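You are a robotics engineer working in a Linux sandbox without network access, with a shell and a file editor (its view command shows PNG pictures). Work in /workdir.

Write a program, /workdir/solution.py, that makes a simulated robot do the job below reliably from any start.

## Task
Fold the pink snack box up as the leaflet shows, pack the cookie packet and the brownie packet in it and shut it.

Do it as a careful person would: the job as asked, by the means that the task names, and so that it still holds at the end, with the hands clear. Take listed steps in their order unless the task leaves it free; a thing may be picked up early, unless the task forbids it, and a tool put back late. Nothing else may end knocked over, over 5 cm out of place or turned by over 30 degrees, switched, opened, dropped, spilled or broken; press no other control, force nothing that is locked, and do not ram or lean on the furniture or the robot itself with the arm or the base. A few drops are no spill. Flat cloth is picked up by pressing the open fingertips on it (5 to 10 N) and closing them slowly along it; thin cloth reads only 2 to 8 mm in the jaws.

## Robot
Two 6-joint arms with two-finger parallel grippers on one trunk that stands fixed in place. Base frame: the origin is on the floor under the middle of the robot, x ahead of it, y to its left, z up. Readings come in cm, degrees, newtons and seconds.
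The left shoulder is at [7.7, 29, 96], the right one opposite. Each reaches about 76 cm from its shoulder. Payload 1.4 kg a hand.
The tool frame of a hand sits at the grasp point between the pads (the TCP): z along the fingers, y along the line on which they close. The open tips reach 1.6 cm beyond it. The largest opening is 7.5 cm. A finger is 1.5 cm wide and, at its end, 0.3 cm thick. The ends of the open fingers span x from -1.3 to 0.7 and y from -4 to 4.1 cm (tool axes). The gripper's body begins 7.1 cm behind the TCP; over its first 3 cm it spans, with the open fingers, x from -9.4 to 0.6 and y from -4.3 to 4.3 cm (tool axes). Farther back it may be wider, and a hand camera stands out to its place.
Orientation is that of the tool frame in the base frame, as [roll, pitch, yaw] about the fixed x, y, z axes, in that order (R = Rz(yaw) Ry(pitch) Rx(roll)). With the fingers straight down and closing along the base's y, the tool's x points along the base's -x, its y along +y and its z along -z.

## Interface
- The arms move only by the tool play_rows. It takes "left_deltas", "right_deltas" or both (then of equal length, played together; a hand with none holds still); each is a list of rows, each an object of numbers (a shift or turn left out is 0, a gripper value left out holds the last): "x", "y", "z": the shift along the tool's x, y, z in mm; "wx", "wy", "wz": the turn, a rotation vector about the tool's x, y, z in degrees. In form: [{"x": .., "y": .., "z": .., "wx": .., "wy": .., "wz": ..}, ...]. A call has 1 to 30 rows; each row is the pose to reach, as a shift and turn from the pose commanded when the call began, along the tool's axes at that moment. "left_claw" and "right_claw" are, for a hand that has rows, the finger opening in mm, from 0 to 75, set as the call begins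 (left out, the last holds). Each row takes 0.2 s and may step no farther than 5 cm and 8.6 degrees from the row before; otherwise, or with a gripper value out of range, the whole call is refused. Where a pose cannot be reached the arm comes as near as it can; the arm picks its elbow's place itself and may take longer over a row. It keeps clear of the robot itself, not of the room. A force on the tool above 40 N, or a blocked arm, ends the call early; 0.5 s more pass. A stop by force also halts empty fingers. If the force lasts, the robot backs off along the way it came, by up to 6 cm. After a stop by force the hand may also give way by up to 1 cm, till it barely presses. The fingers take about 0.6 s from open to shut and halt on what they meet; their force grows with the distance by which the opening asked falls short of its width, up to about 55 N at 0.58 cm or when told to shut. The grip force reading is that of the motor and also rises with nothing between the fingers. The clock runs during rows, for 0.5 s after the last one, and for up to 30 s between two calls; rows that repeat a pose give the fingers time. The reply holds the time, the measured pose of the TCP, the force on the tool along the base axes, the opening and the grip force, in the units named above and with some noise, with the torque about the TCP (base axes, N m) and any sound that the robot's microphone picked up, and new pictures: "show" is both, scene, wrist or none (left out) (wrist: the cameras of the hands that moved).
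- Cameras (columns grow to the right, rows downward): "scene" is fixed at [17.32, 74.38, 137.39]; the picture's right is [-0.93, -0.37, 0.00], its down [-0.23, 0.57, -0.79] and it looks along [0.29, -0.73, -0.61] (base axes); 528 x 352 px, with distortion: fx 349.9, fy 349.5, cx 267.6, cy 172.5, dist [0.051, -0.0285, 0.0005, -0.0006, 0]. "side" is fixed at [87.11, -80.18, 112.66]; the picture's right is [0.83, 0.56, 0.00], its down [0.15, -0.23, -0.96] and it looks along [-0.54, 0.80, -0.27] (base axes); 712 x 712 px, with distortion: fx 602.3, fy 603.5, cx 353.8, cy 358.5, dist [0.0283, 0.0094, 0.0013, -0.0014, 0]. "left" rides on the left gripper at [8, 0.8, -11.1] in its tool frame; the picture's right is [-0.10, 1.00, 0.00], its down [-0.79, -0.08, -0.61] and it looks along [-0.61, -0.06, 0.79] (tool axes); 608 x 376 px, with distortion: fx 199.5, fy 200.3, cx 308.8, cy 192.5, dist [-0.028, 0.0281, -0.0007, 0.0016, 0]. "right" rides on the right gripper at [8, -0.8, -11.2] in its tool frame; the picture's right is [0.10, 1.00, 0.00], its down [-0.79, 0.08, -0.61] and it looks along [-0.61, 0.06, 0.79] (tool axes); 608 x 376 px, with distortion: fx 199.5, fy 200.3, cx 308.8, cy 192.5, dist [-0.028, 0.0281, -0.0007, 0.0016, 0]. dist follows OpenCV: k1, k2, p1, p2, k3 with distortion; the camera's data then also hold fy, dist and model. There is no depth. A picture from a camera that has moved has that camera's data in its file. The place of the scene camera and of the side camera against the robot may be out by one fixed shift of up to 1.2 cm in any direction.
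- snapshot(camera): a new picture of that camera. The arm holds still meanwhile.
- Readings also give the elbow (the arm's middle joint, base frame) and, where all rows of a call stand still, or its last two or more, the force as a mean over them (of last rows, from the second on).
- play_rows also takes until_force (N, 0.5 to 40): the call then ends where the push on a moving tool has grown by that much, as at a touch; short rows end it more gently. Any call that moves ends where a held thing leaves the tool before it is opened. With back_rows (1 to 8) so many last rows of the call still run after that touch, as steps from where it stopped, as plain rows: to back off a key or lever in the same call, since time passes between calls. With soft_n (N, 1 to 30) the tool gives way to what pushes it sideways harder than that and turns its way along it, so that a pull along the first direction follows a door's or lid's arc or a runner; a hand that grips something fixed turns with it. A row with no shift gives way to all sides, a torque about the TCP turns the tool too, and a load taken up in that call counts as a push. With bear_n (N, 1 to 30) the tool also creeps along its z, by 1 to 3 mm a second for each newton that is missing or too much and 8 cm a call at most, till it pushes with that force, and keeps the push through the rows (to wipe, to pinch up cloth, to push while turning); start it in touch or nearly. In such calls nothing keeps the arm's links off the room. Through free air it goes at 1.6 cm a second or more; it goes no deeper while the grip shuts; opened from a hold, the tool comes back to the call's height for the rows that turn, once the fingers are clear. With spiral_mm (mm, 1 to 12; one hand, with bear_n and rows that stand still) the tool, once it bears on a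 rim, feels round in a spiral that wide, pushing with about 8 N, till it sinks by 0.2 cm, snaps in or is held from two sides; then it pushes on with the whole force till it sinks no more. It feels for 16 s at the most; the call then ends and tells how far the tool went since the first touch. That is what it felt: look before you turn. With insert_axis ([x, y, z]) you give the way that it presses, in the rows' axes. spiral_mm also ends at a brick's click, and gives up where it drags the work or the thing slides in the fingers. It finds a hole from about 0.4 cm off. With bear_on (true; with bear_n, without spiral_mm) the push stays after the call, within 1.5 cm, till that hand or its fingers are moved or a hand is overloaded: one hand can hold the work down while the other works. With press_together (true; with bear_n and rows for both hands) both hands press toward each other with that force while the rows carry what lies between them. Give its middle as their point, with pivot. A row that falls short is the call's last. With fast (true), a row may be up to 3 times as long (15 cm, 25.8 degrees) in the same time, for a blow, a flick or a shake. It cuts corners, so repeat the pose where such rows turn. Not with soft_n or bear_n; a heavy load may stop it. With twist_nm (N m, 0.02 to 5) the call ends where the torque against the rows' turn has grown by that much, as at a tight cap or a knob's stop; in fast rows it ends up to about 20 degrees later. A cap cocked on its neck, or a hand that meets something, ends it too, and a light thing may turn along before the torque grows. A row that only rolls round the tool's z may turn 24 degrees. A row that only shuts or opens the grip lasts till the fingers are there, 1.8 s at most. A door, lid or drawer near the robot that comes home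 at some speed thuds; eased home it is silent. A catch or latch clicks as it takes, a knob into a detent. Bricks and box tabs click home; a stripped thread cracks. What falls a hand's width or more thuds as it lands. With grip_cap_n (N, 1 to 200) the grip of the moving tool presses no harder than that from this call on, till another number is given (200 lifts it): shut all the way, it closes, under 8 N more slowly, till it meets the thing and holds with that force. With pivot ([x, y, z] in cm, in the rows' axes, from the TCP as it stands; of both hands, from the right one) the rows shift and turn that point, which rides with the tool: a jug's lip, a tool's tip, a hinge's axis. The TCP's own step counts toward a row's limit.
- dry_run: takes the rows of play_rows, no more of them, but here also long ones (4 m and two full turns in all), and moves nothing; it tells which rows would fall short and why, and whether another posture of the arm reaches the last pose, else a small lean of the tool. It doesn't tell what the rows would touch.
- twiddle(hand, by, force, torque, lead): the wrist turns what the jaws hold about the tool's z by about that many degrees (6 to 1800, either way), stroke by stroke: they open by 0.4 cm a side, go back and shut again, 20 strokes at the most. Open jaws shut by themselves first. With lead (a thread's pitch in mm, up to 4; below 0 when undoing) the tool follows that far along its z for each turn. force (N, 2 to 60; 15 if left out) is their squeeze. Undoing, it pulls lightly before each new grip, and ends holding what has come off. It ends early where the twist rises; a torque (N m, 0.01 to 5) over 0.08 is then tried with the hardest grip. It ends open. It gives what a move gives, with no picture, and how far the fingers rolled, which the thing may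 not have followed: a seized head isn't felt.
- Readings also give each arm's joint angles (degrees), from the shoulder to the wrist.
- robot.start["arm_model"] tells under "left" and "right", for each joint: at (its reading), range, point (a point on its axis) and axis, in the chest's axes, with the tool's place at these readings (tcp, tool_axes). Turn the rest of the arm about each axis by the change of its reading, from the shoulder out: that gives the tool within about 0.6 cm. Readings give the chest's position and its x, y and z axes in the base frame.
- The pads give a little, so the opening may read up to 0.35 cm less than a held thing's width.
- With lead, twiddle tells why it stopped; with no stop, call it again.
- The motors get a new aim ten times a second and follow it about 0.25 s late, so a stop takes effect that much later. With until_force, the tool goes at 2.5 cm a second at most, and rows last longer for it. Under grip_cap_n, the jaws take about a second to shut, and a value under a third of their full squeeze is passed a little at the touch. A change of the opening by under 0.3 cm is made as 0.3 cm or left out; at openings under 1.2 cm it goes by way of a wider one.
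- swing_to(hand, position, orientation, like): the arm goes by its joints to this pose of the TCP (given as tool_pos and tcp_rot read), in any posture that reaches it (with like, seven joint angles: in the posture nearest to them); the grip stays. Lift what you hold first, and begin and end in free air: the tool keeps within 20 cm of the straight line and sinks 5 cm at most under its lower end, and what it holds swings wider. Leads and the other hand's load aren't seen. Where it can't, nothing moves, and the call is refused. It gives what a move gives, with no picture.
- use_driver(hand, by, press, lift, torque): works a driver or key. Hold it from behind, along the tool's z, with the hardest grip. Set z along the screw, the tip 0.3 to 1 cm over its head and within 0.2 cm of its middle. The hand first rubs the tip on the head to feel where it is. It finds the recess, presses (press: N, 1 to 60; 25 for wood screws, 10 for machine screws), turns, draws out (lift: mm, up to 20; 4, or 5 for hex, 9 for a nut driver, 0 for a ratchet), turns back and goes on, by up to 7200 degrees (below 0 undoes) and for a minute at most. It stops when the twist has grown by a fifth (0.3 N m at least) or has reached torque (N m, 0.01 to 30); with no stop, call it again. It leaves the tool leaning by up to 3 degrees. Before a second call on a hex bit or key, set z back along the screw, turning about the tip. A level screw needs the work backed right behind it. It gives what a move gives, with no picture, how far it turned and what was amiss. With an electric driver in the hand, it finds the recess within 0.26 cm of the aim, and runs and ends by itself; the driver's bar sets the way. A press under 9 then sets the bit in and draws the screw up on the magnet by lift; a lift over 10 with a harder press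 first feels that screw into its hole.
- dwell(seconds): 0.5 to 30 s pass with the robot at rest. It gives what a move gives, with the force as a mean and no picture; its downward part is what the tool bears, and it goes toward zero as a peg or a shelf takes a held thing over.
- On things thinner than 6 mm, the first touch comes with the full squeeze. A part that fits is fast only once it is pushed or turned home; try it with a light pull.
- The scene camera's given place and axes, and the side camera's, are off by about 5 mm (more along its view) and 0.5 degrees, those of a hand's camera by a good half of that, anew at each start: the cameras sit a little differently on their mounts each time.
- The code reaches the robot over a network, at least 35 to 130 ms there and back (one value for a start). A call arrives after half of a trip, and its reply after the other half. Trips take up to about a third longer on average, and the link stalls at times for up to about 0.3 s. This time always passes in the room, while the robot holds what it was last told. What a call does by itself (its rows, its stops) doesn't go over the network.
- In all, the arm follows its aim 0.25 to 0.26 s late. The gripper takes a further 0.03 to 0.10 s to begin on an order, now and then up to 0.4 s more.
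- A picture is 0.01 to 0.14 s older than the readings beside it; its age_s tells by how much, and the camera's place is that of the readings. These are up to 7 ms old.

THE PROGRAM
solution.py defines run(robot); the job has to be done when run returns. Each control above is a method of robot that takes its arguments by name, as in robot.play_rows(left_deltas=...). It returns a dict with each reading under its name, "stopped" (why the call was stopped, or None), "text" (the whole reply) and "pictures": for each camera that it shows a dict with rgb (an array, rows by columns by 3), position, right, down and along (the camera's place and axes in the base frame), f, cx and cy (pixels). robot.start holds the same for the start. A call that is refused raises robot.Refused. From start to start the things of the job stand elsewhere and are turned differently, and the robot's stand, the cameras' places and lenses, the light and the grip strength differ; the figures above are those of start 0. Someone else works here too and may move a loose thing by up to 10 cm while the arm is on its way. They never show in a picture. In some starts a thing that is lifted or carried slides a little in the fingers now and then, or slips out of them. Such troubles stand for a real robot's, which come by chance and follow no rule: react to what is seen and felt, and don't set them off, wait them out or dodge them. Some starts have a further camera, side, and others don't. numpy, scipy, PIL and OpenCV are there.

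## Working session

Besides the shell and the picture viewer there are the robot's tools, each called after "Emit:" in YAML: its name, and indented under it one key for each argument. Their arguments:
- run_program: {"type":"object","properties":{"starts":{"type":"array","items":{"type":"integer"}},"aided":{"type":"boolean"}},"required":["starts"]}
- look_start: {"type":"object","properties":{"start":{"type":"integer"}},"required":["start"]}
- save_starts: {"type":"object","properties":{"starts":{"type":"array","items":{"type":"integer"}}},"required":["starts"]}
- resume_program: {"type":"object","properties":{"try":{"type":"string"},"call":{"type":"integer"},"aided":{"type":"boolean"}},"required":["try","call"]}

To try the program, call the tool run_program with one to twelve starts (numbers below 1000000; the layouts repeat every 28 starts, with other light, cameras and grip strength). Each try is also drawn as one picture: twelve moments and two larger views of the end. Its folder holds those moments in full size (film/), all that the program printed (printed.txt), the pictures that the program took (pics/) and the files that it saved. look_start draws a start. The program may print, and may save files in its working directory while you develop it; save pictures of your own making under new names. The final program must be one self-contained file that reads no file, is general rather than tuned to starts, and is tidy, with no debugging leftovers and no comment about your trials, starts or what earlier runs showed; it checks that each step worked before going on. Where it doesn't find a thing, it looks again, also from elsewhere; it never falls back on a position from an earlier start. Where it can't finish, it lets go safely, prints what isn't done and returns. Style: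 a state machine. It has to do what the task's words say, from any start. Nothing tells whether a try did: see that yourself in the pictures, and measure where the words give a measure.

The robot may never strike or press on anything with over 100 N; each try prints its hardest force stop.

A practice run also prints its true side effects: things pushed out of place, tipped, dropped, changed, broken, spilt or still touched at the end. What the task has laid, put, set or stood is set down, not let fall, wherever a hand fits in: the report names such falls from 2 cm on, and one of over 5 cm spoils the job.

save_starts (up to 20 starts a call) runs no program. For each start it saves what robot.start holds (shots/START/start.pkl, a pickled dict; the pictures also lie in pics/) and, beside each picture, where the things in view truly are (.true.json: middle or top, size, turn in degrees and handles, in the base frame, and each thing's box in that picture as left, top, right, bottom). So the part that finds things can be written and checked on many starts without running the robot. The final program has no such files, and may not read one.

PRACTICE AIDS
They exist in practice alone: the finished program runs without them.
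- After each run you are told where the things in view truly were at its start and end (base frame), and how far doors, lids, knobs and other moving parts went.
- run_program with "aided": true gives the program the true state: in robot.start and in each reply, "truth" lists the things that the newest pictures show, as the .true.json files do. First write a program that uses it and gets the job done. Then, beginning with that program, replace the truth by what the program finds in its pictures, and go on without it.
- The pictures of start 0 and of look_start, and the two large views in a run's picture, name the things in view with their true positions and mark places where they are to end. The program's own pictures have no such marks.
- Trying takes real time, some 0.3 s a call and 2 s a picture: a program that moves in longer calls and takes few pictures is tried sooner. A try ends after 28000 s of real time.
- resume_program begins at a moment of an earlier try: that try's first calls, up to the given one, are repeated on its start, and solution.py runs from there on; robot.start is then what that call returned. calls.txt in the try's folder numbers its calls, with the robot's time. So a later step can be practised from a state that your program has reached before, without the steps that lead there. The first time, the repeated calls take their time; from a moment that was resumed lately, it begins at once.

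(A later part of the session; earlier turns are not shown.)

```bash
cd /workdir && echo ==== 174; awk '/-> place_box/{on=1} on' runs/043_start174/out.txt | cut -c1-140 | sed 's/F=[0-9]* B=.*iL=[0-9]* //' | head -70; echo ==== 188;  grep -n "way \|co=\|spot\|crowd\|edge" runs/043_start188/out.txt | sed 's/F=.* co=/co=/' | cut -c1-150 | head -40
```

```text
==== 174
== 225 t573 c163 -> place_box F=89 efR=90 ebR=90 oR=90 tR=85 iR=94 wR=1 efL=90 ebL=90 oL=90 tL=83 iL=97 co=41.9,-5.6,77.6,-39 br=48.7,-11.2,
way [ 39.  13. -93.] -> [ 38.  13. -84.] 5.6 1.3
228 carried l -8.8,-2.2,3.9 F 0,0,-0 w 0.86 B=89 box=37.3,13.0,-84,t2,z76.4
230 look  l 0.81 n123 d 0.5,0.3,0.8  
234 look  l 0.91 n156 d 0.4,0.3,0.5  
== 235 t588 c166 -> take_snack co=41.9,-5.6,77.6,-39 br=48.7,-11.2,77.6,-39 box=36.8,
238 spot cookie r 0.77 [ 0.2 -0.1 -0.2] -3
240 spot cookie r 0.62 [-0.3 -0.3 -0.2] 3
243 down r 19.7,2.1,1.6 F -0,0,-0 w 7.49 
244 grip r 19.8,2.1,1.6 F -0,-0,-0 w 5.26 co=41.7,-5.4,77.6,-40
== 245 t606 c167 -> put_snack F=89 B=89 efR=90 ebR=90 oR=90 tR=85 iR=94 wR=1 co=41.5,-5.6,84.5,-40 br=48.7,-11.2,77.6,-39 box=36.8,13.0,-84
247 look  r 0.84 n158 d 0.2,0.5,0.8  
247 spot cookie r 0.75 [-0.5  0.3  0. ] 3
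slid 0.30000000000000426
251 set r 3.0,-0.0,1.7 F -0,-0,0 w 5.24 co=38.8,9.9,77.6,-85,t8 box=37.4,12.9,-81
255 look  r 0.74 n99 d 0.3,0.2,0.9  
255 spot cookie r 0.79 [ 0.3  0.6 -0.3] -3
== 256 t628 c172 -> take_snack co=38.8,9.7,77.3,-83 br=48.7,-11.2,77.6,-39 box=37
 plan plan_snack l cost 89.4 worst 2/4 87.9 strain 87.9 ball 0 gap 7.7 table [-37  77  14  81  53  88]
258 spot brownie r 0.17 [-2.2 -2.9  0. ] -3
== 261 t637 c176 -> take_snack F=89 tR=85 wR=1 efL=90 ebL=90 oL=90 tL=83 iL=96 co=38.8,9.7,77.3,-83 br=48.7,-11.2,77.6,-39 box=37.4,12.9,-81
 plan plan_snack l cost 121.1 worst 2/4 119.5 strain 119.5 ball 0 gap 7.4 table [-38  77  14  79  53  87]
263 spot brownie r 0.09 [-1.  -1.3 -0.2] -3
== 266 t645 c177 -> take_snack co=38.8,9.7,77.3,-83 br=48.7,-11.2,77.6,-39 box=37.4,12.9,-81
 plan plan_snack l cost 121.1 worst 2/4 119.5 strain 119.5 ball 0 gap 7.4 table [-38  77  14  79  53  87]
268 spot brownie r 0.07 [-0.9 -0.6 -0.2] 9
== 271 t652 c178 -> take_snack F=89 tR=85 wR=1 efL=90 ebL=90 oL=90 tL=83 iL=96 co=38.8,9.7,77.3,-83 br=48.7,-11.2,77.6,-39 box=37.4,12.9,-81
 plan plan_snack l cost 121.1 worst 2/4 119.5 strain 119.5 ball 0 gap 7.4 table [-38  77  14  79  53  87]
273 spot brownie r 0.08 [-0.9 -0.6 -0.2] 9
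== 276 t659 c180 -> take_snack co=38.8,9.7,77.3,-83 br=48.7,-11.2,77.6,-39 box=37.4,12.9,-81
 plan plan_snack l cost 121.1 worst 2/4 119.5 strain 119.5 ball 0 gap 7.4 table [-38  77  14  79  53  87]
278 spot brownie r 0.08 [-0.7 -0.3 -0.2] 9
== 281 t666 c181 -> take_snack co=38.8,9.7,77.3,-83 br=48.7,-11.2,77.6,-39 box=37.4,12.9,-81
 plan plan_snack l cost 121.1 worst 2/4 119.5 strain 119.5 ball 0 gap 7.4 table [-38  77  14  79  53  87]
283 spot brownie r 0.10 [-0.9 -0.6 -0.2] 9
== 286 t674 c182 -> take_snack F=89 tR=85 wR=1 efL=90 ebL=90 oL=90 tL=83 iL=96 co=38.8,9.7,77.3,-83 br=48.7,-11.2,77.6,-39 box=37.4,12.9,-81
 plan plan_snack l cost 121.1 worst 2/4 119.5 strain 119.5 ball 0 gap 7.4 table [-38  77  14  79  53  87]
288 spot brownie r 0.12 [-0.7 -0.3 -0.2] 9
== 291 t681 c183 -> take_snack co=38.8,9.7,77.3,-83 br=48.7,-11.2,77.6,-39 box=37.4,12.9,-81
 plan plan_snack l cost 121.1 worst 2/4 119.5 strain 119.5 ball 0 gap 7.4 table [-38  77  14  79  53  87]
293 spot brownie r 0.10 [-0.8 -1.1 -0.2] -3
== 296 t688 c185 -> take_snack F=89 tR=85 wR=1 efL=90 ebL=90 oL=90 tL=83 iL=96 co=38.8,9.7,77.3,-83 br=48.7,-11.2,77.6,-39 box=37.4,12.9,-81
 plan plan_snack l cost 121.1 worst 2/4 119.5 strain 119.5 ball 0 gap 7.4 table [-38  77  14  79  53  87]
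298 spot brownie r 0.11 [-0.7 -0.3 -0.2] 9
== 301 t696 c186 -> take_snack co=38.8,9.7,77.3,-83 br=48.7,-11.2,77.6,-39 box=37.4,12.9,-81
 plan plan_snack l cost 121.1 worst 2/4 119.5 strain 119.5 ball 0 gap 7.4 table [-38  77  14  79  53  87]
303 spot brownie r 0.13 [-0.7 -0.3 -0.2] 9
== 306 t703 c188 -> take_snack F=89 tR=85 wR=1 efL=90 ebL=90 oL=90 tL=83 iL=96 co=38.8,9.7,77.3,-83 br=48.7,-11.2,77.6,-39 box=37.4,12.9,-81
 plan plan_snack l cost 121.1 worst 2/4 119.5 strain 119.5 ball 0 gap 7.4 table [-38  77  14  79  53  87]
308 spot brownie r 0.04 [-2.9 -3.3 -0.2] -3
== 311 t711 c189 -> take_snack co=38.8,9.7,77.3,-83 br=48.7,-11.2,77.6,-39 box=37.4,12.9,-81
== 311 t711 c189 -> give_up co=38.8,9.7,77.3,-83 br=48.7,-11.2,77.6,-39 box=37.4,12.9,-81
Not done: the brownie packet is not in the box; the lid is not shut
== 312 t712 c189 -> None co=38.8,9.7,77.3,-83 br=48.7,-11.2,77.6,-39 box=37.4,12.9,-81
==== 188
1:== 0 t0 c2 -> find_blank co=41.1,-12.8,77.6,103 br=39.1,-4.2,77.6,103 box=41.9,23.5,-87
3:== 0 t0 c3 -> calibrate co=41.1,-12.8,77.6,103 br=39.1,-4.2,77.6,103 box=41.9,23.5,-87
10:== 17 t34 c6 -> map_table co=41.1,-12.8,77.6,103 br=39.1,-4.2,77.6,103 box=41.9,23.5,-87
11:18 spot cookie r 0.58 [0.6 0.6 0.3] 5
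12:18 spot brownie r 0.50 [0.4 0.1 0.3] 5
13:edge 26.0
14:== 19 t41 c13 -> lift_ear co=41.1,-12.8,77.6,103 br=39.1,-4.2,77.6,103 box=41.9,23.5,-87
25:== 40 t84 c19 -> place_blank efL=58 co=41.1,-12.8,77.6,103 br=39.1,-4.2,77.6,103 box=41.9,23.5,-87
26:way [ 42.  24. -86.] -> [  38.   21. -112.] 22.5 6.4
35:== 51 t105 c25 -> prop_lid efL=86 co=41.1,-12.8,77.6,103 br=39.1,-4.2,77.6,103 box=37.7,20.8,-112
41:== 61 t126 c30 -> raise_front wR=1 efL=58 oL=1 co=41.1,-12.8,77.6,103 br=39.1,-4.2,77.6,103 box=36.9,20.8,-114,t9,z78.5
45:== 70 t159 c39 -> raise_back co=41.1,-12.8,77.6,103 br=39.1,-4.2,77.6,103 box=37.3,20.8,-113,t8,z77.2
50:== 81 t199 c49 -> set_back co=41.1,-12.8,77.6,103 br=39.1,-4.2,77.6,103 box=38.0,20.7,-112
55:== 93 t260 c72 -> take_front B=91 lid=1 tuck=-1 ebR=-22 wR=1 efL=56 ebL=-22 iL=1 co=41.1,-12.8,77.6,103 br=39.1,-4.2,77.6,103 box=38.0,20.7,-112
60:== 103 t277 c75 -> fold_ears co=41.1,-12.8,77.6,103 br=39.1,-4.2,77.6,103 box=38.1,20.7,-112
73:== 125 t344 c99 -> hand_over co=41.1,-12.8,77.6,103 br=39.1,-4.2,77.6,103 box=38.2,22.4,-89
78:== 136 t361 c101 -> fold_ears co=41.1,-12.8,77.6,103 br=39.1,-4.2,77.6,103 box=38.1,22.4,-89
91:== 158 t444 c140 -> square_back co=41.1,-12.8,77.6,103 br=39.1,-4.2,77.6,103 box=37.6,21.3,-104
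94:== 162 t460 c144 -> fold_side co=41.1,-12.8,77.6,103 br=39.1,-4.2,77.6,103 box=37.7,21.3,-104
95:way [  38.   22. -103.] -> [ 38.  14. -92.] 9.7 1.9
98:165 carried l -5.0,-5.5,4.7 F 0,-1,-1 w 0.23 co=38.8,-20.0,77.6,71 br=41.6,-11.7,77.6,71 box=52.9,10.3,-85,t3,z76.5
117:== 191 t521 c163 -> lock_side co=38.8,-20.0,77.6,71 br=41.6,-11.7,77.6,71 box=37.6,13.6,-93
124:== 200 t535 c163 -> fold_side co=38.8,-20.0,77.6,71 br=41.6,-11.7,77.6,71 box=37.4,13.2,-93,t1,z76.3
139:== 217 t572 c175 -> lock_side co=38.8,-20.0,77.6,71 br=41.6,-11.7,77.6,71 box=37.9,12.6,-93
146:== 226 t586 c175 -> place_box co=38.8,-20.0,77.6,71 br=41.6,-11.7,77.6,71 box=37.5,12.8,-93,t1,z76.2
147:way [ 39.  13. -92.] -> [ 39.  13. -84.] 4.2 1.3
151:== 236 t601 c178 -> take_snack co=38.8,-20.0,77.6,71 br=41.6,-11.7,77.6,71 box=37.6,12.5,-84
153:239 spot cookie r 0.77 [ 1.9  0.4 -1. ] 1
154:== 240 t607 c179 -> take_snack co=38.8,-20.0,77.6,71 br=41.6,-11.7,77.6,71 box=37.6,12.5,-84
156:242 spot cookie r 0.87 [ 2.   0.1 -1. ] 1
157:244 spot cookie r 0.82 [ 1.7  0.4 -1. ] 1
159:249 grip r 32.9,-1.5,1.2 F -1,0,-1 w 5.23 co=38.7,-20.3,77.6,71 br=41.7,-11.7,77.6,71
160:== 250 t621 c181 -> put_snack efR=90 ebR=90 oR=90 tR=85 iR=95 wR=1 efL=90 oL=90 tL=80 iL=99 co=38.7,-19.9,84.8,71,t1 br=41.7,-11.6,77.6,71 box=37.
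162:252 spot cookie r 0.85 [ 1.1  0.8 -0.7] 1
164:257 set r 3.1,0.6,1.6 F -0,-0,0 w 5.23 co=38.1,9.6,77.8,95,t9
166:261 spot cookie r 0.78 [ 0.9  0.9 -0.4] -5
167:== 262 t645 c187 -> take_snack co=38.0,9.2,77.3,96 br=41.7,-11.6,77.6,71 box=37.6,12.5,-84
168:264 spot brownie r 0.75 [ 1.2  0.5 -0.4] 4
169:== 265 t650 c188 -> take_snack co=38.0,9.2,77.3,96 br=41.7,-11.6,77.6,71 box=37.6,12.5,-84
170:267 spot brownie r 0.60 [ 1.1  0.3 -0.4] -2
```

```bash
cd /workdir && sed -n '/^    def begin/,/^    def ear_step/p;/^    def handle_cost/,/^    def lift_ear/p;/^    def plan_shoves/,/^    def raise_back/p' src/job.py
```

```text
    def begin(self):
        self.sights = [self.rig.view(camera, self.rig.reply if camera in self.rig.reply.get('pictures', ()) else None) for camera in CAMERAS]
        return 'find_blank'

    def find_blank(self):
        """Seek the flat blank all over the table, with the fixed camera and, failing that, with all three."""
        world, views = self.world, self.sights[:1]
        for attempt in range(3):
            T, share = world.locate(views, 'box', pose(None, (48, 8, world.x[World.TABLE])), 52, 0.6, range(0, 360, 4))
            if share > 0.5:
                break
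            self.park(*list(BASE)[:attempt + 1])
            views = [self.rig.view(camera) for camera in CAMERAS]
        need(share > 0.5, 'the blank is not to be seen')
        place = *T[:2, 3], azimuth(T[:, 0])
        for i, value, spread in zip(itertools.count(World.PLACE.start), place, (3, 3, 4)):
            world.forget(i, value, spread)
        fit = world.fit(views[:1], 12)
        if fit['share'] > 0.6:
            world.accept(fit, views[:1])
        report(self.rig, fit, views[:1])  #D
        return 'calibrate'

    def calibrate(self):
        """Look at the blank with each hand turned three ways; this shows the errors of its joints and its camera."""
        rig = self.rig
        for side in ('right', 'left'):
            self.park(OTHER[side])
            for twist, height, opening in ((0, 12, 7.5), (55, 9, 0), (-55, 9, 7.5)):
                middle, frames, options = self.world.box()[:3, 3], self.world.frames(), []
                way = azimuth(middle - BASE[side])
                for dip, short in itertools.product((82, 72, 62, 52, 45), (0, 4, 8, 12, 16, 20)):
                    R = aim(heading(way, dip), heading(way, dip + 90)) @ rot(UP, twist)
                    T = pose(R, middle + height * UP - R[:, 0] * (3, 3, 0) - short * heading(way, 0))
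                    options.append((((82 - dip) / 50) ** 2 + (short / 8) ** 2, [(T, opening, frames)], T))
                rig.travel(side, self.choose(side, options)[0], opening)
                if self.look(side, least=0, shift=np.inf) < 0.6:
                    self.sights[0] = rig.view('scene')
                    return 'find_blank'
                self.sights += self.views
        return 'map_table'

    def map_table(self):
        """Find the packets, and the room that there is to work in."""
        world = self.world
        plane = pose(None, (48, -5, world.x[World.TABLE] + BOARD + SNACK_MIDDLE))
        self.sights.append(self.rig.view('scene'))
        for name in SNACKS:
            self.snacks[name], share = world.locate(self.sights, name, plane, 42, 0.45, range(0, 180, 12))
            spotted(self, name, self.sights[3], self.snacks[name], share)  #D
            if share < 0.3:
                self.find_snack(name)
        self.mind_snacks()
        a, b = (T[:3, 3] for T in self.snacks.values())
        self.rig.table, self.sights = Table(world, self.sights, pose(rot(UP, azimuth(b - a)), (a + b) / 2)), []
        mapped(self)  #D
        return 'lift_ear'

    # ------------------------------------------------------------ the first grip
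    def park(self, *sides):
        for side in sides:
            if np.linalg.norm(self.rig.arms[side].goal.T[:3, 3] - PARK[side][:3, 3]) > 1:
                self.rig.travel(side, PARK[side])

    def ear_step(self, ear, axes, angle, inside=0.0, below=0.0, force=ORIGIN):
    def handle_cost(self, ear):
        """How hard it will be for either hand to take this ear once it is bent up."""
        frames = self.frames(**{ear: 55})
        steps = [Step(frames[NAMES.index(ear)] @ G) for G in self.ear_pinches(ear)]
        return min(max(self.rig.trouble(side, step.back(d), PINCH_OPENING, frames, FAR_AWAY) for d in (0, 5.5))
                   for side in BASE for step in steps)

    def plan_ear(self):
        """The ear, the hand and its axes, and the other hand's press, with which the first fold is easiest."""
        plans, flat = [], self.world.frames()
        for ear, side in itertools.product(('ear_fL',) if self.visits['shove_blank'] else ('ear_fL', 'ear_fR'), BASE):
            s, options = SIGN[ear[-1]], []
            for tilt, camera in itertools.product((0, -10, 10, -20, 20, -30, 30), (-1, 1)):
                axes = rot((0, s, 0), 7) @ aim((0, sin(tilt), -cos(tilt)), (0, camera, 0))
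                steps = [self.ear_step(ear, axes, a, below=b) for a, b in ((0, -0.2), (100, 1.5), (100, -2))]
                options.append(((tilt / 30) ** 2, [(p.T, EAR_OPENING, flat) for p in steps], (axes, steps)))
            (axes, steps), cost = self.choose(side, options, FAR_AWAY)
            cost += self.handle_cost(ear) + 50 * (self.world.angle(ear) > 35)
            plans.append((cost + 0.6 * (ear != 'ear_fL') + 0.3 * (side == 'right'), ear, side, axes, steps))
        best, least = None, np.inf
        for cost, ear, side, axes, steps in sorted(plans, key=lambda plan: plan[0]):
            if cost >= least:
                break
            holder, options = OTHER[side], []
            for u, v in itertools.product((2, 5.5), (0, 4.5, 8)):
                point = apply(self.world.box(), (-SIGN[ear[-1]] * u, v - 8.3, CARD))
                way = azimuth(point - BASE[holder])
                for R in hands((way - 40, way, way + 40), (78, 68, 58, 48), 45):
                    step = placed(point, R, lowest(R))
                    options.append((((1 + R[2, 2]) / 0.3) ** 2 + 0.04 * v + 0.02 * u, [(step.pushing(-12 * UP), 0, flat)], (step, v)))
            (step, v), more = self.choose(holder, options, np.vstack([arm_balls(side, p.T, EAR_OPENING) for p in steps]))
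            if cost + more < least:
                best, least = (ear, side, axes, step, 10 + 0.6 * v), cost + more
        print('plan_ear', best[:2], round(least, 2), best[2][:, 2], 'holder', apply(inv(self.world.box()) @ best[3].T, TIP), best[3].T[:3, 2])  #D
        return best, least

    def lift_ear(self):
    def plan_shoves(self):
        """The shoves that best begin a short series that brings the blank to its working place, and what that costs."""
        x, table = self.world.x, self.rig.table
        goal, places, spent, best = self.way_to(*FLAT_YAW, worth=-99)[-1], x[None, World.PLACE], np.zeros(1), np.full(len(SHOVES), np.inf)
        for depth in range(4):
            paths, fingers = shoved(places)
            reach = np.min([np.abs(np.abs(fingers - complex(*base[:2])) - 43).max(-1) for base in BASE.values()], 0)
            at = np.stack([fingers.real, fingers.imag], -1)
            cramp = np.maximum.reduce([reach - 15, table.edge + 3 - at[..., 0].min(-1), 7 - table.at(table.to_tall, at).min(-1),
                                       2.5 - table.at(table.to_board, at).min(-1), 0 * reach])
            crowding = sum(self.crowding(paths[:, :, n].reshape(-1, 3), x, 2.0) for n in (2, 4)).reshape(reach.shape) / 2
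            spent, places = (spent[:, None] + 1 + cramp ** 2 + 3 * crowding).ravel(), paths[:, :, -1].reshape(-1, 3)
            first = np.repeat(first, len(SHOVES)) if depth else np.arange(len(SHOVES))
            total = spent + np.linalg.norm((places - goal) / (3, 3, 6), axis=1)
            np.minimum.at(best, first, total)
            kept = np.lexsort((total, *np.round(places / (2, 2, 5)).T))
            kept = kept[np.r_[True, np.diff(np.round(places[kept] / (2, 2, 5)), axis=0).any(1)]]
            kept = kept[np.argsort(total[kept])[:50]]
            places, spent, first = places[kept], spent[kept], first[kept]
        return [(i, best[i]) for i in np.argsort(best)[:8]]

    def shove_blank(self):
        """No hand can get at an ear where the blank lies; a fingertip on its edge pushes it on and round."""
        rig, plans, (paths, fingers) = self.rig, [], shoved(self.world.x[None, World.PLACE])
        for (i, cost), side in itertools.product(self.plan_shoves(), BASE):
            path, options = paths[0, i], []
            ways = [heading(place[2] + SHOVES[i][1], 0) for place in path]
            points = [np.array([p.real, p.imag, self.world.x[World.TABLE]]) for p in fingers[0, i]]
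            frames, toward = [self.frames(place=place) for place in path], azimuth(points[2] - BASE[side])
            for R in hands((toward - 40, toward, toward + 40), (85, 72, 60), 30):
                steps = [placed(point - 0.5 * way, R, lowest(R), 1.5 * way - 3 * UP) for point, way in zip(points, ways)]
                steps.insert(0, placed(points[0] - 1.8 * ways[0], R, lowest(R)))
                poses = [(step.moved(-0.8 * way), 0, F) for step, way, F in zip(steps[1:], ways, frames)][::2]
                options.append((cost + 3 * (1 + R[2, 2]) + max(-3 * R[:, 2] @ ways[2], 0), poses, (side, steps, path, i)))
            plans.append(self.choose(side, options, FAR_AWAY))
        side, steps, path, i = min(plans, key=operator.itemgetter(1))[0]
        print('shove', side, SHOVES[i], steps[0].T[:3, 2:].T, path[0], path[-1], min(p[1] for p in plans))  #D
        self.park(OTHER[side])
        rig.travel(side, steps[0].moved(1.5 * UP), 0)
        rig.settle(side, 0.3)
        low = rig.touch(side, steps[0])
        rig.move({side: [step.moved(-low * UP) for step in (steps[0].pushing(-3 * UP), *steps[1:])]}, speed=4)
        brief(rig, side, 'shoved')  #D
        self.unpress(side)
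        others = [self.imagine(place) for place in path[:-1:2]]
        self.world.suppose(self.imagine(path[-1]), others[-1])
        self.world.loosen(1.5, 8)
        self.survey(side, ('base', 'front', 'back'), others, 0.55)
        return 'shove_blank' if self.visits['shove_blank'] < 10 and self.plan_ear()[1] > 3.5 else 'lift_ear'

    def crowding(self, places, x, margin):
        """For each of these places of a box so folded, how far it would lack the margin to other things, or support."""
        table, F = self.rig.table, (inv(self.world.box(x)) @ self.world.frames(x))[RIM_PANEL[::4]]
        P = np.einsum('nij,nj->ni', F[:, :3, :3], RIM_POINT[::4]) + F[:, :3, 3]
        turn, middle = np.exp(1j * np.radians(places[:, 2:])), (places[:, :2] @ (1, 1j))[:, None]
        low, P = P[:, 2] < 3.5, P @ (1, 1j, 0) * turn + middle
        P = np.stack([P.real, P.imag], -1)
        flat = x[self.world.index('front')] < 30
        borne = np.r_[OUTLINE[0] @ (1, 1j), np.array([-8.5 - 7.5j, -11.8j, 8.5 - 7.5j]) * flat] * turn + middle
        return np.maximum.reduce([margin - table.at(table.to_board, P[:, low]).min(1), 1 - table.at(table.to_tall, P).min(1),
                                  2 * (table.edge + 0.5 - borne.real.min(1)), 0 * places[:, 0]])

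    def places(self, yaw, slope, x, margin):
        """The box's place and others, how crowded each is and how ill it suits the hands: best at yaw + slope * y."""
        now = x[World.PLACE]
        goals = np.vstack([now, grid(np.arange(32, 55), np.arange(-2, 36), np.arange(-124, -70, 4))])
        goals[:, 2] += 360 * np.round((now[2] - goals[:, 2]) / 360)
        ahead, left, turn = goals.T
        reach = cdist(goals[:, :2], [base[:2] for base in BASE.values()]).max(1)
        faults = ((ahead - 41) / 5, np.maximum(38 - ahead, 0) / 1.5, np.maximum(reach - 50, 0) / 5, (left - 4) / 20,
                  ((turn - yaw - slope * left + 180) % 360 - 180) / 6)
        return goals, self.crowding(goals, x, margin), np.square(faults).sum(0) + np.abs((goals - now) / (30, 30, 60)).sum(1)

    def way_to(self, yaw, slope, x=None, margin=1.2, worth=1.0):
        """The way to a free place that both hands reach well, if going there is worth while."""
        x = self.world.x if x is None else x
        goals, crowding, cost = self.places(yaw, slope, x, margin)
        cost += 6 * crowding
        cost[0] -= worth
        print('way', goals[0].round(), '->', goals[cost.argmin()].round(), cost[0].round(1), cost.min().round(1))  #D
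        return self.way(goals[cost.argmin()], x)

    def way(self, goal, x):
        """Places that lead a box so folded from where it is to this goal, round what is in the way."""
        now, shifts = x[World.PLACE], grid(*[np.arange(-12, 13, 1.5)] * 2, [0])
        stages = span(0, 1, 1 / max(np.abs((goal - now) / (2, 2, 4)).max(), 1))
        layers = [now + s * (goal - now) + (shifts if 0 < s < 1 else np.zeros((1, 3))) for s in stages]
        chain, _ = cheapest([3 * self.crowding(places, x, 1.5) ** 2 for places in layers],
                            [(cdist(a[:, :2], b[:, :2]) / 3) ** 2 for a, b in zip(layers, layers[1:])])
        way = [places[i] for places, i in zip(layers, chain)][1:]
        if self.crowding(np.array(way), x, 1.2).max() > 0.5: print('crowded', self.crowding(np.array(way), x, 1.2).round(1))  #D
        return way

    def is_at(self, place):
        return np.abs(place - self.world.x[World.PLACE]).max() < 0.5

    def pinches(self, name, depths, places, leans):
        """Ways to take a panel by its faces, as tool poses in the panel's frame."""
        k = NAMES.index(name)
        out = cross(AXIS[k], UP) * -1
        for r, v, lean, camera in itertools.product(depths, places, leans, (-1, 1)):
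            z = -cos(lean) * out - sin(lean) * np.abs(AXIS[k])
            yield pose(aim(z, camera * cross(UP, z)), PIVOT[k] + r * out + v * np.abs(AXIS[k])), r, v, lean

    def take(self, side, name, G, opening=PINCH_OPENING, depth=3.0):
        """Bring the open fingers so deep round this panel and shut them."""
        rig = self.rig
        step = lambda: Step(self.world.frames()[NAMES.index(name)] @ G, at=ORIGIN)
        rig.travel(side, step().back(depth + 2.5), opening)
        self.look(side)
        rig.move({side: step().back(depth + 0.5)}, speed=5)
        rig.settle(side, 0.2)
        rig.move({side: step()}, speed=4)
        brief(rig, side, 'round')  #D
        self.shut_on(side, name)
        self.world.loosen(0.4, 2)
        if name not in self.fixed():
            self.world.expect(5.0, **{name: self.world.angle(name)})
        self.look(side)

    def fixed(self):
        """The folds that the locked side walls hold."""
        return [n + S for n in LOCKED for S in self.locked] + ['front', 'back'] * bool(self.locked)

    def take_side(self, side, states):
        """Take hold of the locked double wall on this hand's side."""
        name = 'outer' + side[0].upper()
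        G = self.plan_grip(side, name, (-2, 0), [self.world.x, *states], WALL_OPENING)[0]
        self.take(side, name, pose(None, 0.35 * UP) @ G, WALL_OPENING)

    def flat_place(self):
        """Where the box would lie with its front crease set down."""
        crease = apply(self.world.box(), (0, -HALF_Y, 0)) + HALF_Y * self.level()[:, 1]
        return np.array([*crease[:2], self.world.x[World.PLACE][2]])

    def tipped(self, place, tip, front, back=2.0):
        """The base tipped up about the front crease, or about the front wall's free edge where that is lower."""
        raised = max(tip - front, 0)
        shift = (HALF_Y * (cos(tip) - 1) + WALL * (cos(raised) - 1)) * np.array([-sin(place[2]), cos(place[2]), 0])
        return self.imagine(place + shift, (tip, 0, HALF_Y * sin(tip) + WALL * sin(raised)), front=front, back=back)

    def place_blank(self):
        """Drag the blank by its ear to the working place; take the ear so that it can also raise the front wall."""
        way = self.way_to(*FLAT_YAW)
        drag = [self.imagine(place) for place in way]
        ends = [(drag[:n], 1.5 + 6 * (1 - n / len(drag))) for n in sorted({math.ceil(len(drag) * s / 6) for s in range(1, 7)})]
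        plans = []
        for ear, side in itertools.product(('ear_fL', 'ear_fR'), BASE):
            if self.world.angle(ear) < 35:
                continue
            k, options, now = NAMES.index(ear), [], self.world.frames()
            tasks = [(states, cost, False) for states, cost in ends]
            if (ear, side) == ('ear_fL', 'left'):
                tasks.append((drag + [self.tipped(way[-1], LIFT_TIP, self.world.angle('front') - SAG)], 0, True))
            for (states, cost, raising), upright in itertools.product(tasks, (85, 65)):
                for x in states:
                    x[self.world.index(ear)] = upright
                last = states[-1] if raising else self.imagine(states[-1][World.PLACE], **{ear: EAR_REST})
                frames = [self.world.frames(x) for x in [last] + states[::-1][:3] + states[:-3:2]]
                for G in self.ear_pinches(ear):
                    poses = [(F[k] @ G, 0.3, F) for F in frames] + [(now[k] @ G, PINCH_OPENING, now)]
                    poses += [(Step(F[k] @ G).back(5.5), 0, F) for F in (now, frames[0])[:2 - raising]]
                    options.append((cost + (85 - upright) / 100, poses, (ear, side, G, upright, raising, min(len(states), len(way)))))
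            plans.append(self.choose(side, options, FAR_AWAY))
        (ear, side, G, upright, raising, count), cost = min(plans, key=lambda plan: plan[1])
        print('place', ear, side, G[:3, 2], upright, raising, count, len(way), round(cost, 2))  #D
        if cost > 20 and len(plans) == len(BASE):
            return 'lift_ear'
        self.park(OTHER[side])
        self.take(side, ear, G)
        self.carry([self.imagine(**{ear: a}) for a in span(self.world.angle(ear), upright, 10)])
        self.carry([self.imagine(place) for place in way[:count]], speed=7)
        self.world.loosen(0.5, 2)
        self.look(side)
        if raising:
            return 'prop_lid'
        self.carry([self.imagine(**{ear: a}) for a in span(upright, EAR_REST, 10)])
        self.let_go(side)
        self.world.expect(6.0, **{ear: EAR_REST - 2})
        self.world.loosen(0.5, 2)
        self.look(side)
        return 'lift_ear' if count == len(way) and self.world.angle('ear_fL') < 35 else 'place_blank'

    # ------------------------------------------------------------ front and back wall
    @staticmethod
    def fork(state, force):
        """The push of the right hand's open fingers round the lid's wing."""
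        return Push(('wingR', 'lid'), (8.4, 18.5), state, force, 7.0)

    def prop_lid(self):
        """Tip the blank up by its ear, put a finger of the right hand under the lid and set the blank down on it."""
        rig, place, front = self.rig, self.flat_place(), self.world.angle('front')
        under = self.fork(lambda a: self.tipped(place, a, front, 0), 0)
        both = self.fork(lambda a: self.imagine(place, ORIGIN, back=max(a, 2 * LOW_TIP)) if a > 0 else
                         self.tipped(place, *[max(-a, LOW_TIP)] * 2), 1.2)
        self.fork_axes = self.plan_push('right', both, (-80, -45, -LOW_TIP, 60, FORK_BEND))[0][2]
        prop = self.push_step(under, PROP_TIP, self.fork_axes)
        rig.travel('right', prop.moved(self.level() @ (6.5, 0, 0)), under.opening)
        self.carry([self.tipped(place, a, front - SAG, -2) for a in span(0, LIFT_TIP, 6)])
        rig.move({'right': prop}, speed=5)
        brief(rig, 'right', 'under')  #D
        self.carry([self.tipped(place, PROP_TIP, front)])
        self.carry([self.imagine(ear_fL=a) for a in span(self.world.angle('ear_fL'), 60, 8)])
        self.let_go('left')
        self.world.suppose(self.tipped(place, PROP_TIP - 1, front - 1), self.tipped(place, PROP_TIP + 2, front - 1))
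        self.world.expect(6.0, ear_fL=58)
        self.world.expect(1.5, front=front - 1, back=1)
        self.world.loosen(0.5, 2, 2)
        self.survey('left', ('front', 'base'), [self.tipped(place, 0, front, 0)])
        need(self.world.x[World.TIP][0] > PROP_TIP / 2, 'the lid does not rest on the finger')
        return 'raise_front' if front < 22 else 'raise_back'

    def raise_front(self):
        """With the front wall held flat, raise the rest of the blank nearly upright, so that their crease takes the bend."""
        rig, place, options = self.rig, self.flat_place(), []
        tilt = self.fork(lambda a: self.tipped(place, a, a, min(a / 8, 5)), 0.8)
        for u, top in itertools.product((-5.5, -3, 0, 3), (88, 78, 68)):
            sweep = [self.world.frames(tilt.state(a)) for a in span(top, PROP_TIP, 8)]
            for R in hands((30, 50, 70, 90, 110), (75, 65, 55, 45), 30):
                step = placed(apply(sweep[0][1], (u, -8.6, CARD)), self.level() @ R, lowest(R))
                poses = [(step.pushing(-11 * UP), 0, sweep), (step.moved(3 * UP), 0, self.world.frames())]
                brink = max(rig.table.edge + 4.5 - apply(step.T, step.at)[0], 0)
                options.append(((88 - top) / 20 + (R[2, 2] + 1) * 2 + (u < -3) / 2 + brink ** 2, poses, (step, top)))
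        (step, top), _ = self.choose('left', options)
        self.press('left', step, 11, 3.5)
        push = self.pusher('right', tilt, span(PROP_TIP, top, 30), self.fork_axes)
        rig.move({'right': push(PROP_TIP + 2, top)}, speed=8, rest=6)
        brief(rig, 'right', f'tipped {top}')  #D
        rig.move({'right': push(top, PROP_TIP + 4)}, speed=9)
        free = rig.arms['left'].goal.pushing(ORIGIN)
        rig.move({'left': [free, free.moved(self.level() @ (0, 0.4, 2.0))]}, speed=1.5)
        rig.move({'left': free.moved(self.level() @ (0, 1.5, 6.0)), 'right': self.push_step(tilt, LOW_TIP, self.fork_axes)}, speed=5)
        self.world.suppose(self.tipped(place, LOW_TIP, 0.47 * top), self.tipped(place, LOW_TIP + 3, 0.47 * top))
        self.world.expect(6.0, front=0.47 * top)
        self.world.loosen(0.7, 2.5, 1.5)
        self.survey('left', ('front', 'base'), [self.tipped(place, 0, 0.47 * top, 0), self.tipped(place, LOW_TIP, 0)])
        need(self.world.angle('front') > 22, 'the front wall has not risen')
        need(self.world.x[World.TIP][0] > LOW_TIP / 3, 'the lid has come off the finger')
        return 'raise_back'

    def hold_down(self, side, points, states, force, above=2.5):
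        """Press on the best of these points of the flat card, clear of the box in all these states."""
        frames, options = [self.world.frames(x) for x in states], []
        for (n, point), R in itertools.product(enumerate(points), hands((-20, 0, 20, 45, 70, 90), (80, 70, 60, 50), 30)):
            step = placed(apply(frames[0][0], (*point, CARD)), self.level() @ R, lowest(R))
            options.append(((R[2, 2] + 1) * 4 + 0.4 * n, [(step.pushing(-force * UP), 0, frames)], step))
        self.press(side, self.choose(side, options)[0], force, above)

    def raise_back(self):
```

```bash
cd /workdir && sed -n '/^    def mind_snacks/,/^    def set_down/p' src/job.py; grep -n "^def \|^class \|    def " src/see.py | tr '\n' ' '; sed -n '/^def find_snack/,/^class/p;/^def match_snack/,/^class/p' src/see.py | head -5; sed -n '93,100p' runs/043_start188/out.txt | cut -c1-220
```

```text
    def mind_snacks(self, *others):
        """Keep the arms clear of the loose packets, but for these."""
        loose = [T for name, T in self.snacks.items() if name not in (*others, *self.packed)]
        self.rig.things = np.vstack([NO_BALLS] + [carried(T, SNACK_BALLS) for T in loose])

    def note(self, name, T):
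        """A packet lies at this pose. One that lies in a half of the box counts as packed and goes with the box."""
        self.snacks[name], within = T, inv(self.world.box()) @ T
        self.packed.pop(name, None)
        if 1.9 < abs(within[0, 3]) < 5.8 and abs(within[1, 3]) < 2.5 and abs(within[1, 1]) > 0.92:
            self.packed[name] = within

    def lying(self, T):
        """This pose of a packet at the height of what it lies on."""
        x, y, _ = np.abs(apply(inv(self.world.box()), T[:3, 3]))
        on_board = not self.rig.table or self.rig.table.at(self.rig.table.to_board, T[None, :3, 3])[0] < 0
        floor = CARD if x < HALF_X and y < HALF_Y else BOARD * on_board
        return pose(T[:3, :3], (*T[:2, 3], self.world.x[World.TABLE] + floor + SNACK_MIDDLE))

    def spot(self, name, view):
        """Seek a packet in this view near where it was last seen; tells whether it shows."""
        last = self.world.box() @ self.packed[name] if name in self.packed else self.snacks[name]
        T, share = self.world.locate([view], name, last, 17, 0.34, range(-90, 90, 12))
        if share > 0.3:
            T, share = self.world.locate([view], name, self.lying(T), 8.5, 0.15, range(-9, 10, 3))
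            self.note(name, T)
        spotted(self, name, view, T, share)  #D
        return share > 0.3

    def find_snack(self, name):
        """Look for a packet all over the table, with the fixed camera and then from above with the hands'."""
        table = pose(None, (48, -5, self.world.x[World.TABLE] + BOARD / 2 + SNACK_MIDDLE))
        looks = [('scene', None), ('right', (45, -15)), ('left', (42, 15)), ('right', (55, -35)), ('right', (32, -5))]
        for n, (camera, point) in enumerate(looks):
            self.park(*(side for side in BASE if side != camera))
            if point:
                X = np.array([(*point, table[2, 3])])
                self.vantage(camera, X, lambda eye: unit(eye - X[0])[2] ** 2)
            T, share = self.world.locate([self.rig.view(camera)], name, table, 42, 0.45, range(0, 180, 12))
            if share > 0.3:
                return self.note(name, self.lying(T))
            if share > 0.12 and len(looks) < 8 and np.linalg.norm(T[:2, 3] - (42, -5)) < 28:
                looks.insert(n + 1, ('left' if T[1, 3] > 10 else 'right', tuple(T[:2, 3])))
        raise Setback(f'the {name} packet is not to be seen')

    def plan_snack(self, name):
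        """The hand, its pose on this packet and in the box, with which the packet is easiest to pack."""
        frames, box, plans = self.world.frames(), self.world.box(), []
        halves = [-np.sign(T[0, 3]) for T in self.packed.values()] or (1, -1)
        self.mind_snacks(*SNACKS)
        for side in BASE:
            options = []
            for half, end, tilt, roll in itertools.product(halves, (0, 180), (30, 37, 44), (0, -8, 8)):
                G = placed(ORIGIN, aim((0, sin(tilt), -cos(tilt)), (0, -1, 0)), PAD).T
                grip = pose(rot(UP, end) @ rot((0, 1, 0), roll)) @ G
                slot = pose(rot((0, 1, 0), -9 * half), (0.2 + 2.95 * half, 0.3, CARD + SNACK_MIDDLE + 0.45))
                poses = [(pose(None, rise * UP) @ T, opening, frames) for rise in (0, 7)
                         for T, opening in ((self.snacks[name] @ grip, 7.0), (box @ slot @ G, 5.4))]
                options.append((abs(roll) / 10 + tilt / 100 + 0.4 * (side == 'left'), poses, (side, grip, G, slot)))
            plans.append(self.choose(side, options, arm_balls(OTHER[side], PARK[OTHER[side]], 7.5)))
        self.mind_snacks(name)
        return min(plans, key=operator.itemgetter(1))

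    def take_snack(self):
        """Take the next packet gently across its width, looking for it on the way down."""
        if len(self.packed) == len(SNACKS):
            return 'place_box'
        rig, name = self.rig, next(n for n in SNACKS if n not in self.packed)
        side, grip, G, slot = self.plan_snack(name)[0]
        arm, above = rig.arms[side], lambda height: Step(self.snacks[name] @ grip, at=PAD).moved(height * UP)
        self.park(OTHER[side])
        for height, allowed in ((7.0, 3.0), (3.0, 1.2)):
            rig.travel(side, above(height), 7.5)
            before = self.snacks[name]
            if not self.spot(name, rig.view(side)) and height > 5:
                self.find_snack(name)
                return 'take_snack'
            if np.abs(apply(before, SNACK_BALLS[:, :3]) - apply(self.snacks[name], SNACK_BALLS[:, :3])).max() > allowed:
                return 'take_snack'
        rig.move({side: above(2.6)}, speed=4)
        rig.settle(side, 0.15)
        rig.move({side: above(0)}, speed=4)
        brief(rig, side, 'down')  #D
        rig.move({}, claws={side: 0}, rest=5, grip_cap_n=SNACK_GRIP)
        brief(rig, side, 'grip')  #D
        if arm.opening < 4 or arm.opening > 6:
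            rig.insist({}, claws={side: 7.5}, grip_cap_n=200)
        rig.insist({side: above(7)}, speed=6)
        arm.load = carried(inv(G), SNACK_BALLS)
        self.cargo = Cargo(side, name, G, slot, above(0))
        return 'put_snack'

    def set_down(self, side, step):
4:class View: 7:    def __init__(self, name, picture): 26:    def mind(self, T, balls): 32:    def project(self, T, X): 42:    def slopes(self, T, X): 47:    def rays(self, T, pixels): 52:    def within(self, u, margin=3): 55:    def fingertip(self, near): 72:def hidden(balls, eye, X): 82:def sample(image, u): 87:def without_glare(im): 99:def colour_masks(im, near): 109:def match(evidence, outlines, cell, turns): 125:def shifted(T, x): 133:class World: 141:    def __init__(self, start): 149:    def box(self, x=None): 154:    def frames(self, x=None): 158:    def index(self, name): 161:    def angle(self, name): 164:    def doubt(self, name): 167:    def forget(self, i, value, spread): 172:    def expect(self, spread=10.0, **angles): 176:    def suppose(self, x, toward=None): 182:    def level(self): 187:    def loosen(self, shift=0.5, turn=2.0, tip=0.0): 191:    def camera(self, view, x=None, nudge=None): 198:    def rim(self, view, T, frames, angles): 237:    def seek(view, rim, reach): 263:    def jacobian(self, view, x, nudge, X, panel, frames): 284:    def fit(self, views, rounds=9, guess=None): 319:    def agreement(self, views, nudges, x): 332:    def search(self, views): 348:    def recognise(self, views, otherwise): 352:        def attempt(state, loose=False, lost=False): 370:    def accept(self, fit, views): 375:    def locate(self, views, name, plane, reach, cell, turns): 396:    def hunt(self, views, reach=12, turn=44): 411:    def fit_tips(self, view, opening): 434:class Table: 439:    def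 __init__(self, world, views, board): 459:    def cloth(view, T, X, around): 481:    def distances(mask): 485:    def at(self, distances, P): 488:    def gaps(self, balls, top): 162 left r 5.8,9.9,11.1 F 0,-0,1 w 0.0 
== 162 t460 c144 -> fold_side F=88 B=91 tuck=-1 efR=94 ebR=91 wR=1 efL=94 ebL=92 tL=-1 co=41.1,-12.8,77.6,103 br=39.1,-4.2,77.6,103 box=37.7,21.3,-104
way [  38.   22. -103.] -> [ 38.  14. -92.] 9.7 1.9
 plan fold_side r cost 5.0 worst 7/8 4.3 strain 0.0 ball 71 gap -0.2 shelf [ 44  20 139 -18  87  62]
room [  38   22 -103] 4.7 [ 38  23 -84] 3.5 [ 45  23 -88] 3.3 [ 53  11 -84] 0.6
165 carried l -5.0,-5.5,4.7 F 0,-1,-1 w 0.23 F=84 B=90 oL=1 tL=0 co=38.8,-20.0,77.6,71 br=41.6,-11.7,77.6,71 box=52.9,10.3,-85,t3,z76.5
167 look  l 0.86 n99 d 0.9,0.7,0.9  
side Roll(flap='innerR', place=-1, tilt=22, camera=-1, lean=22) 50
```

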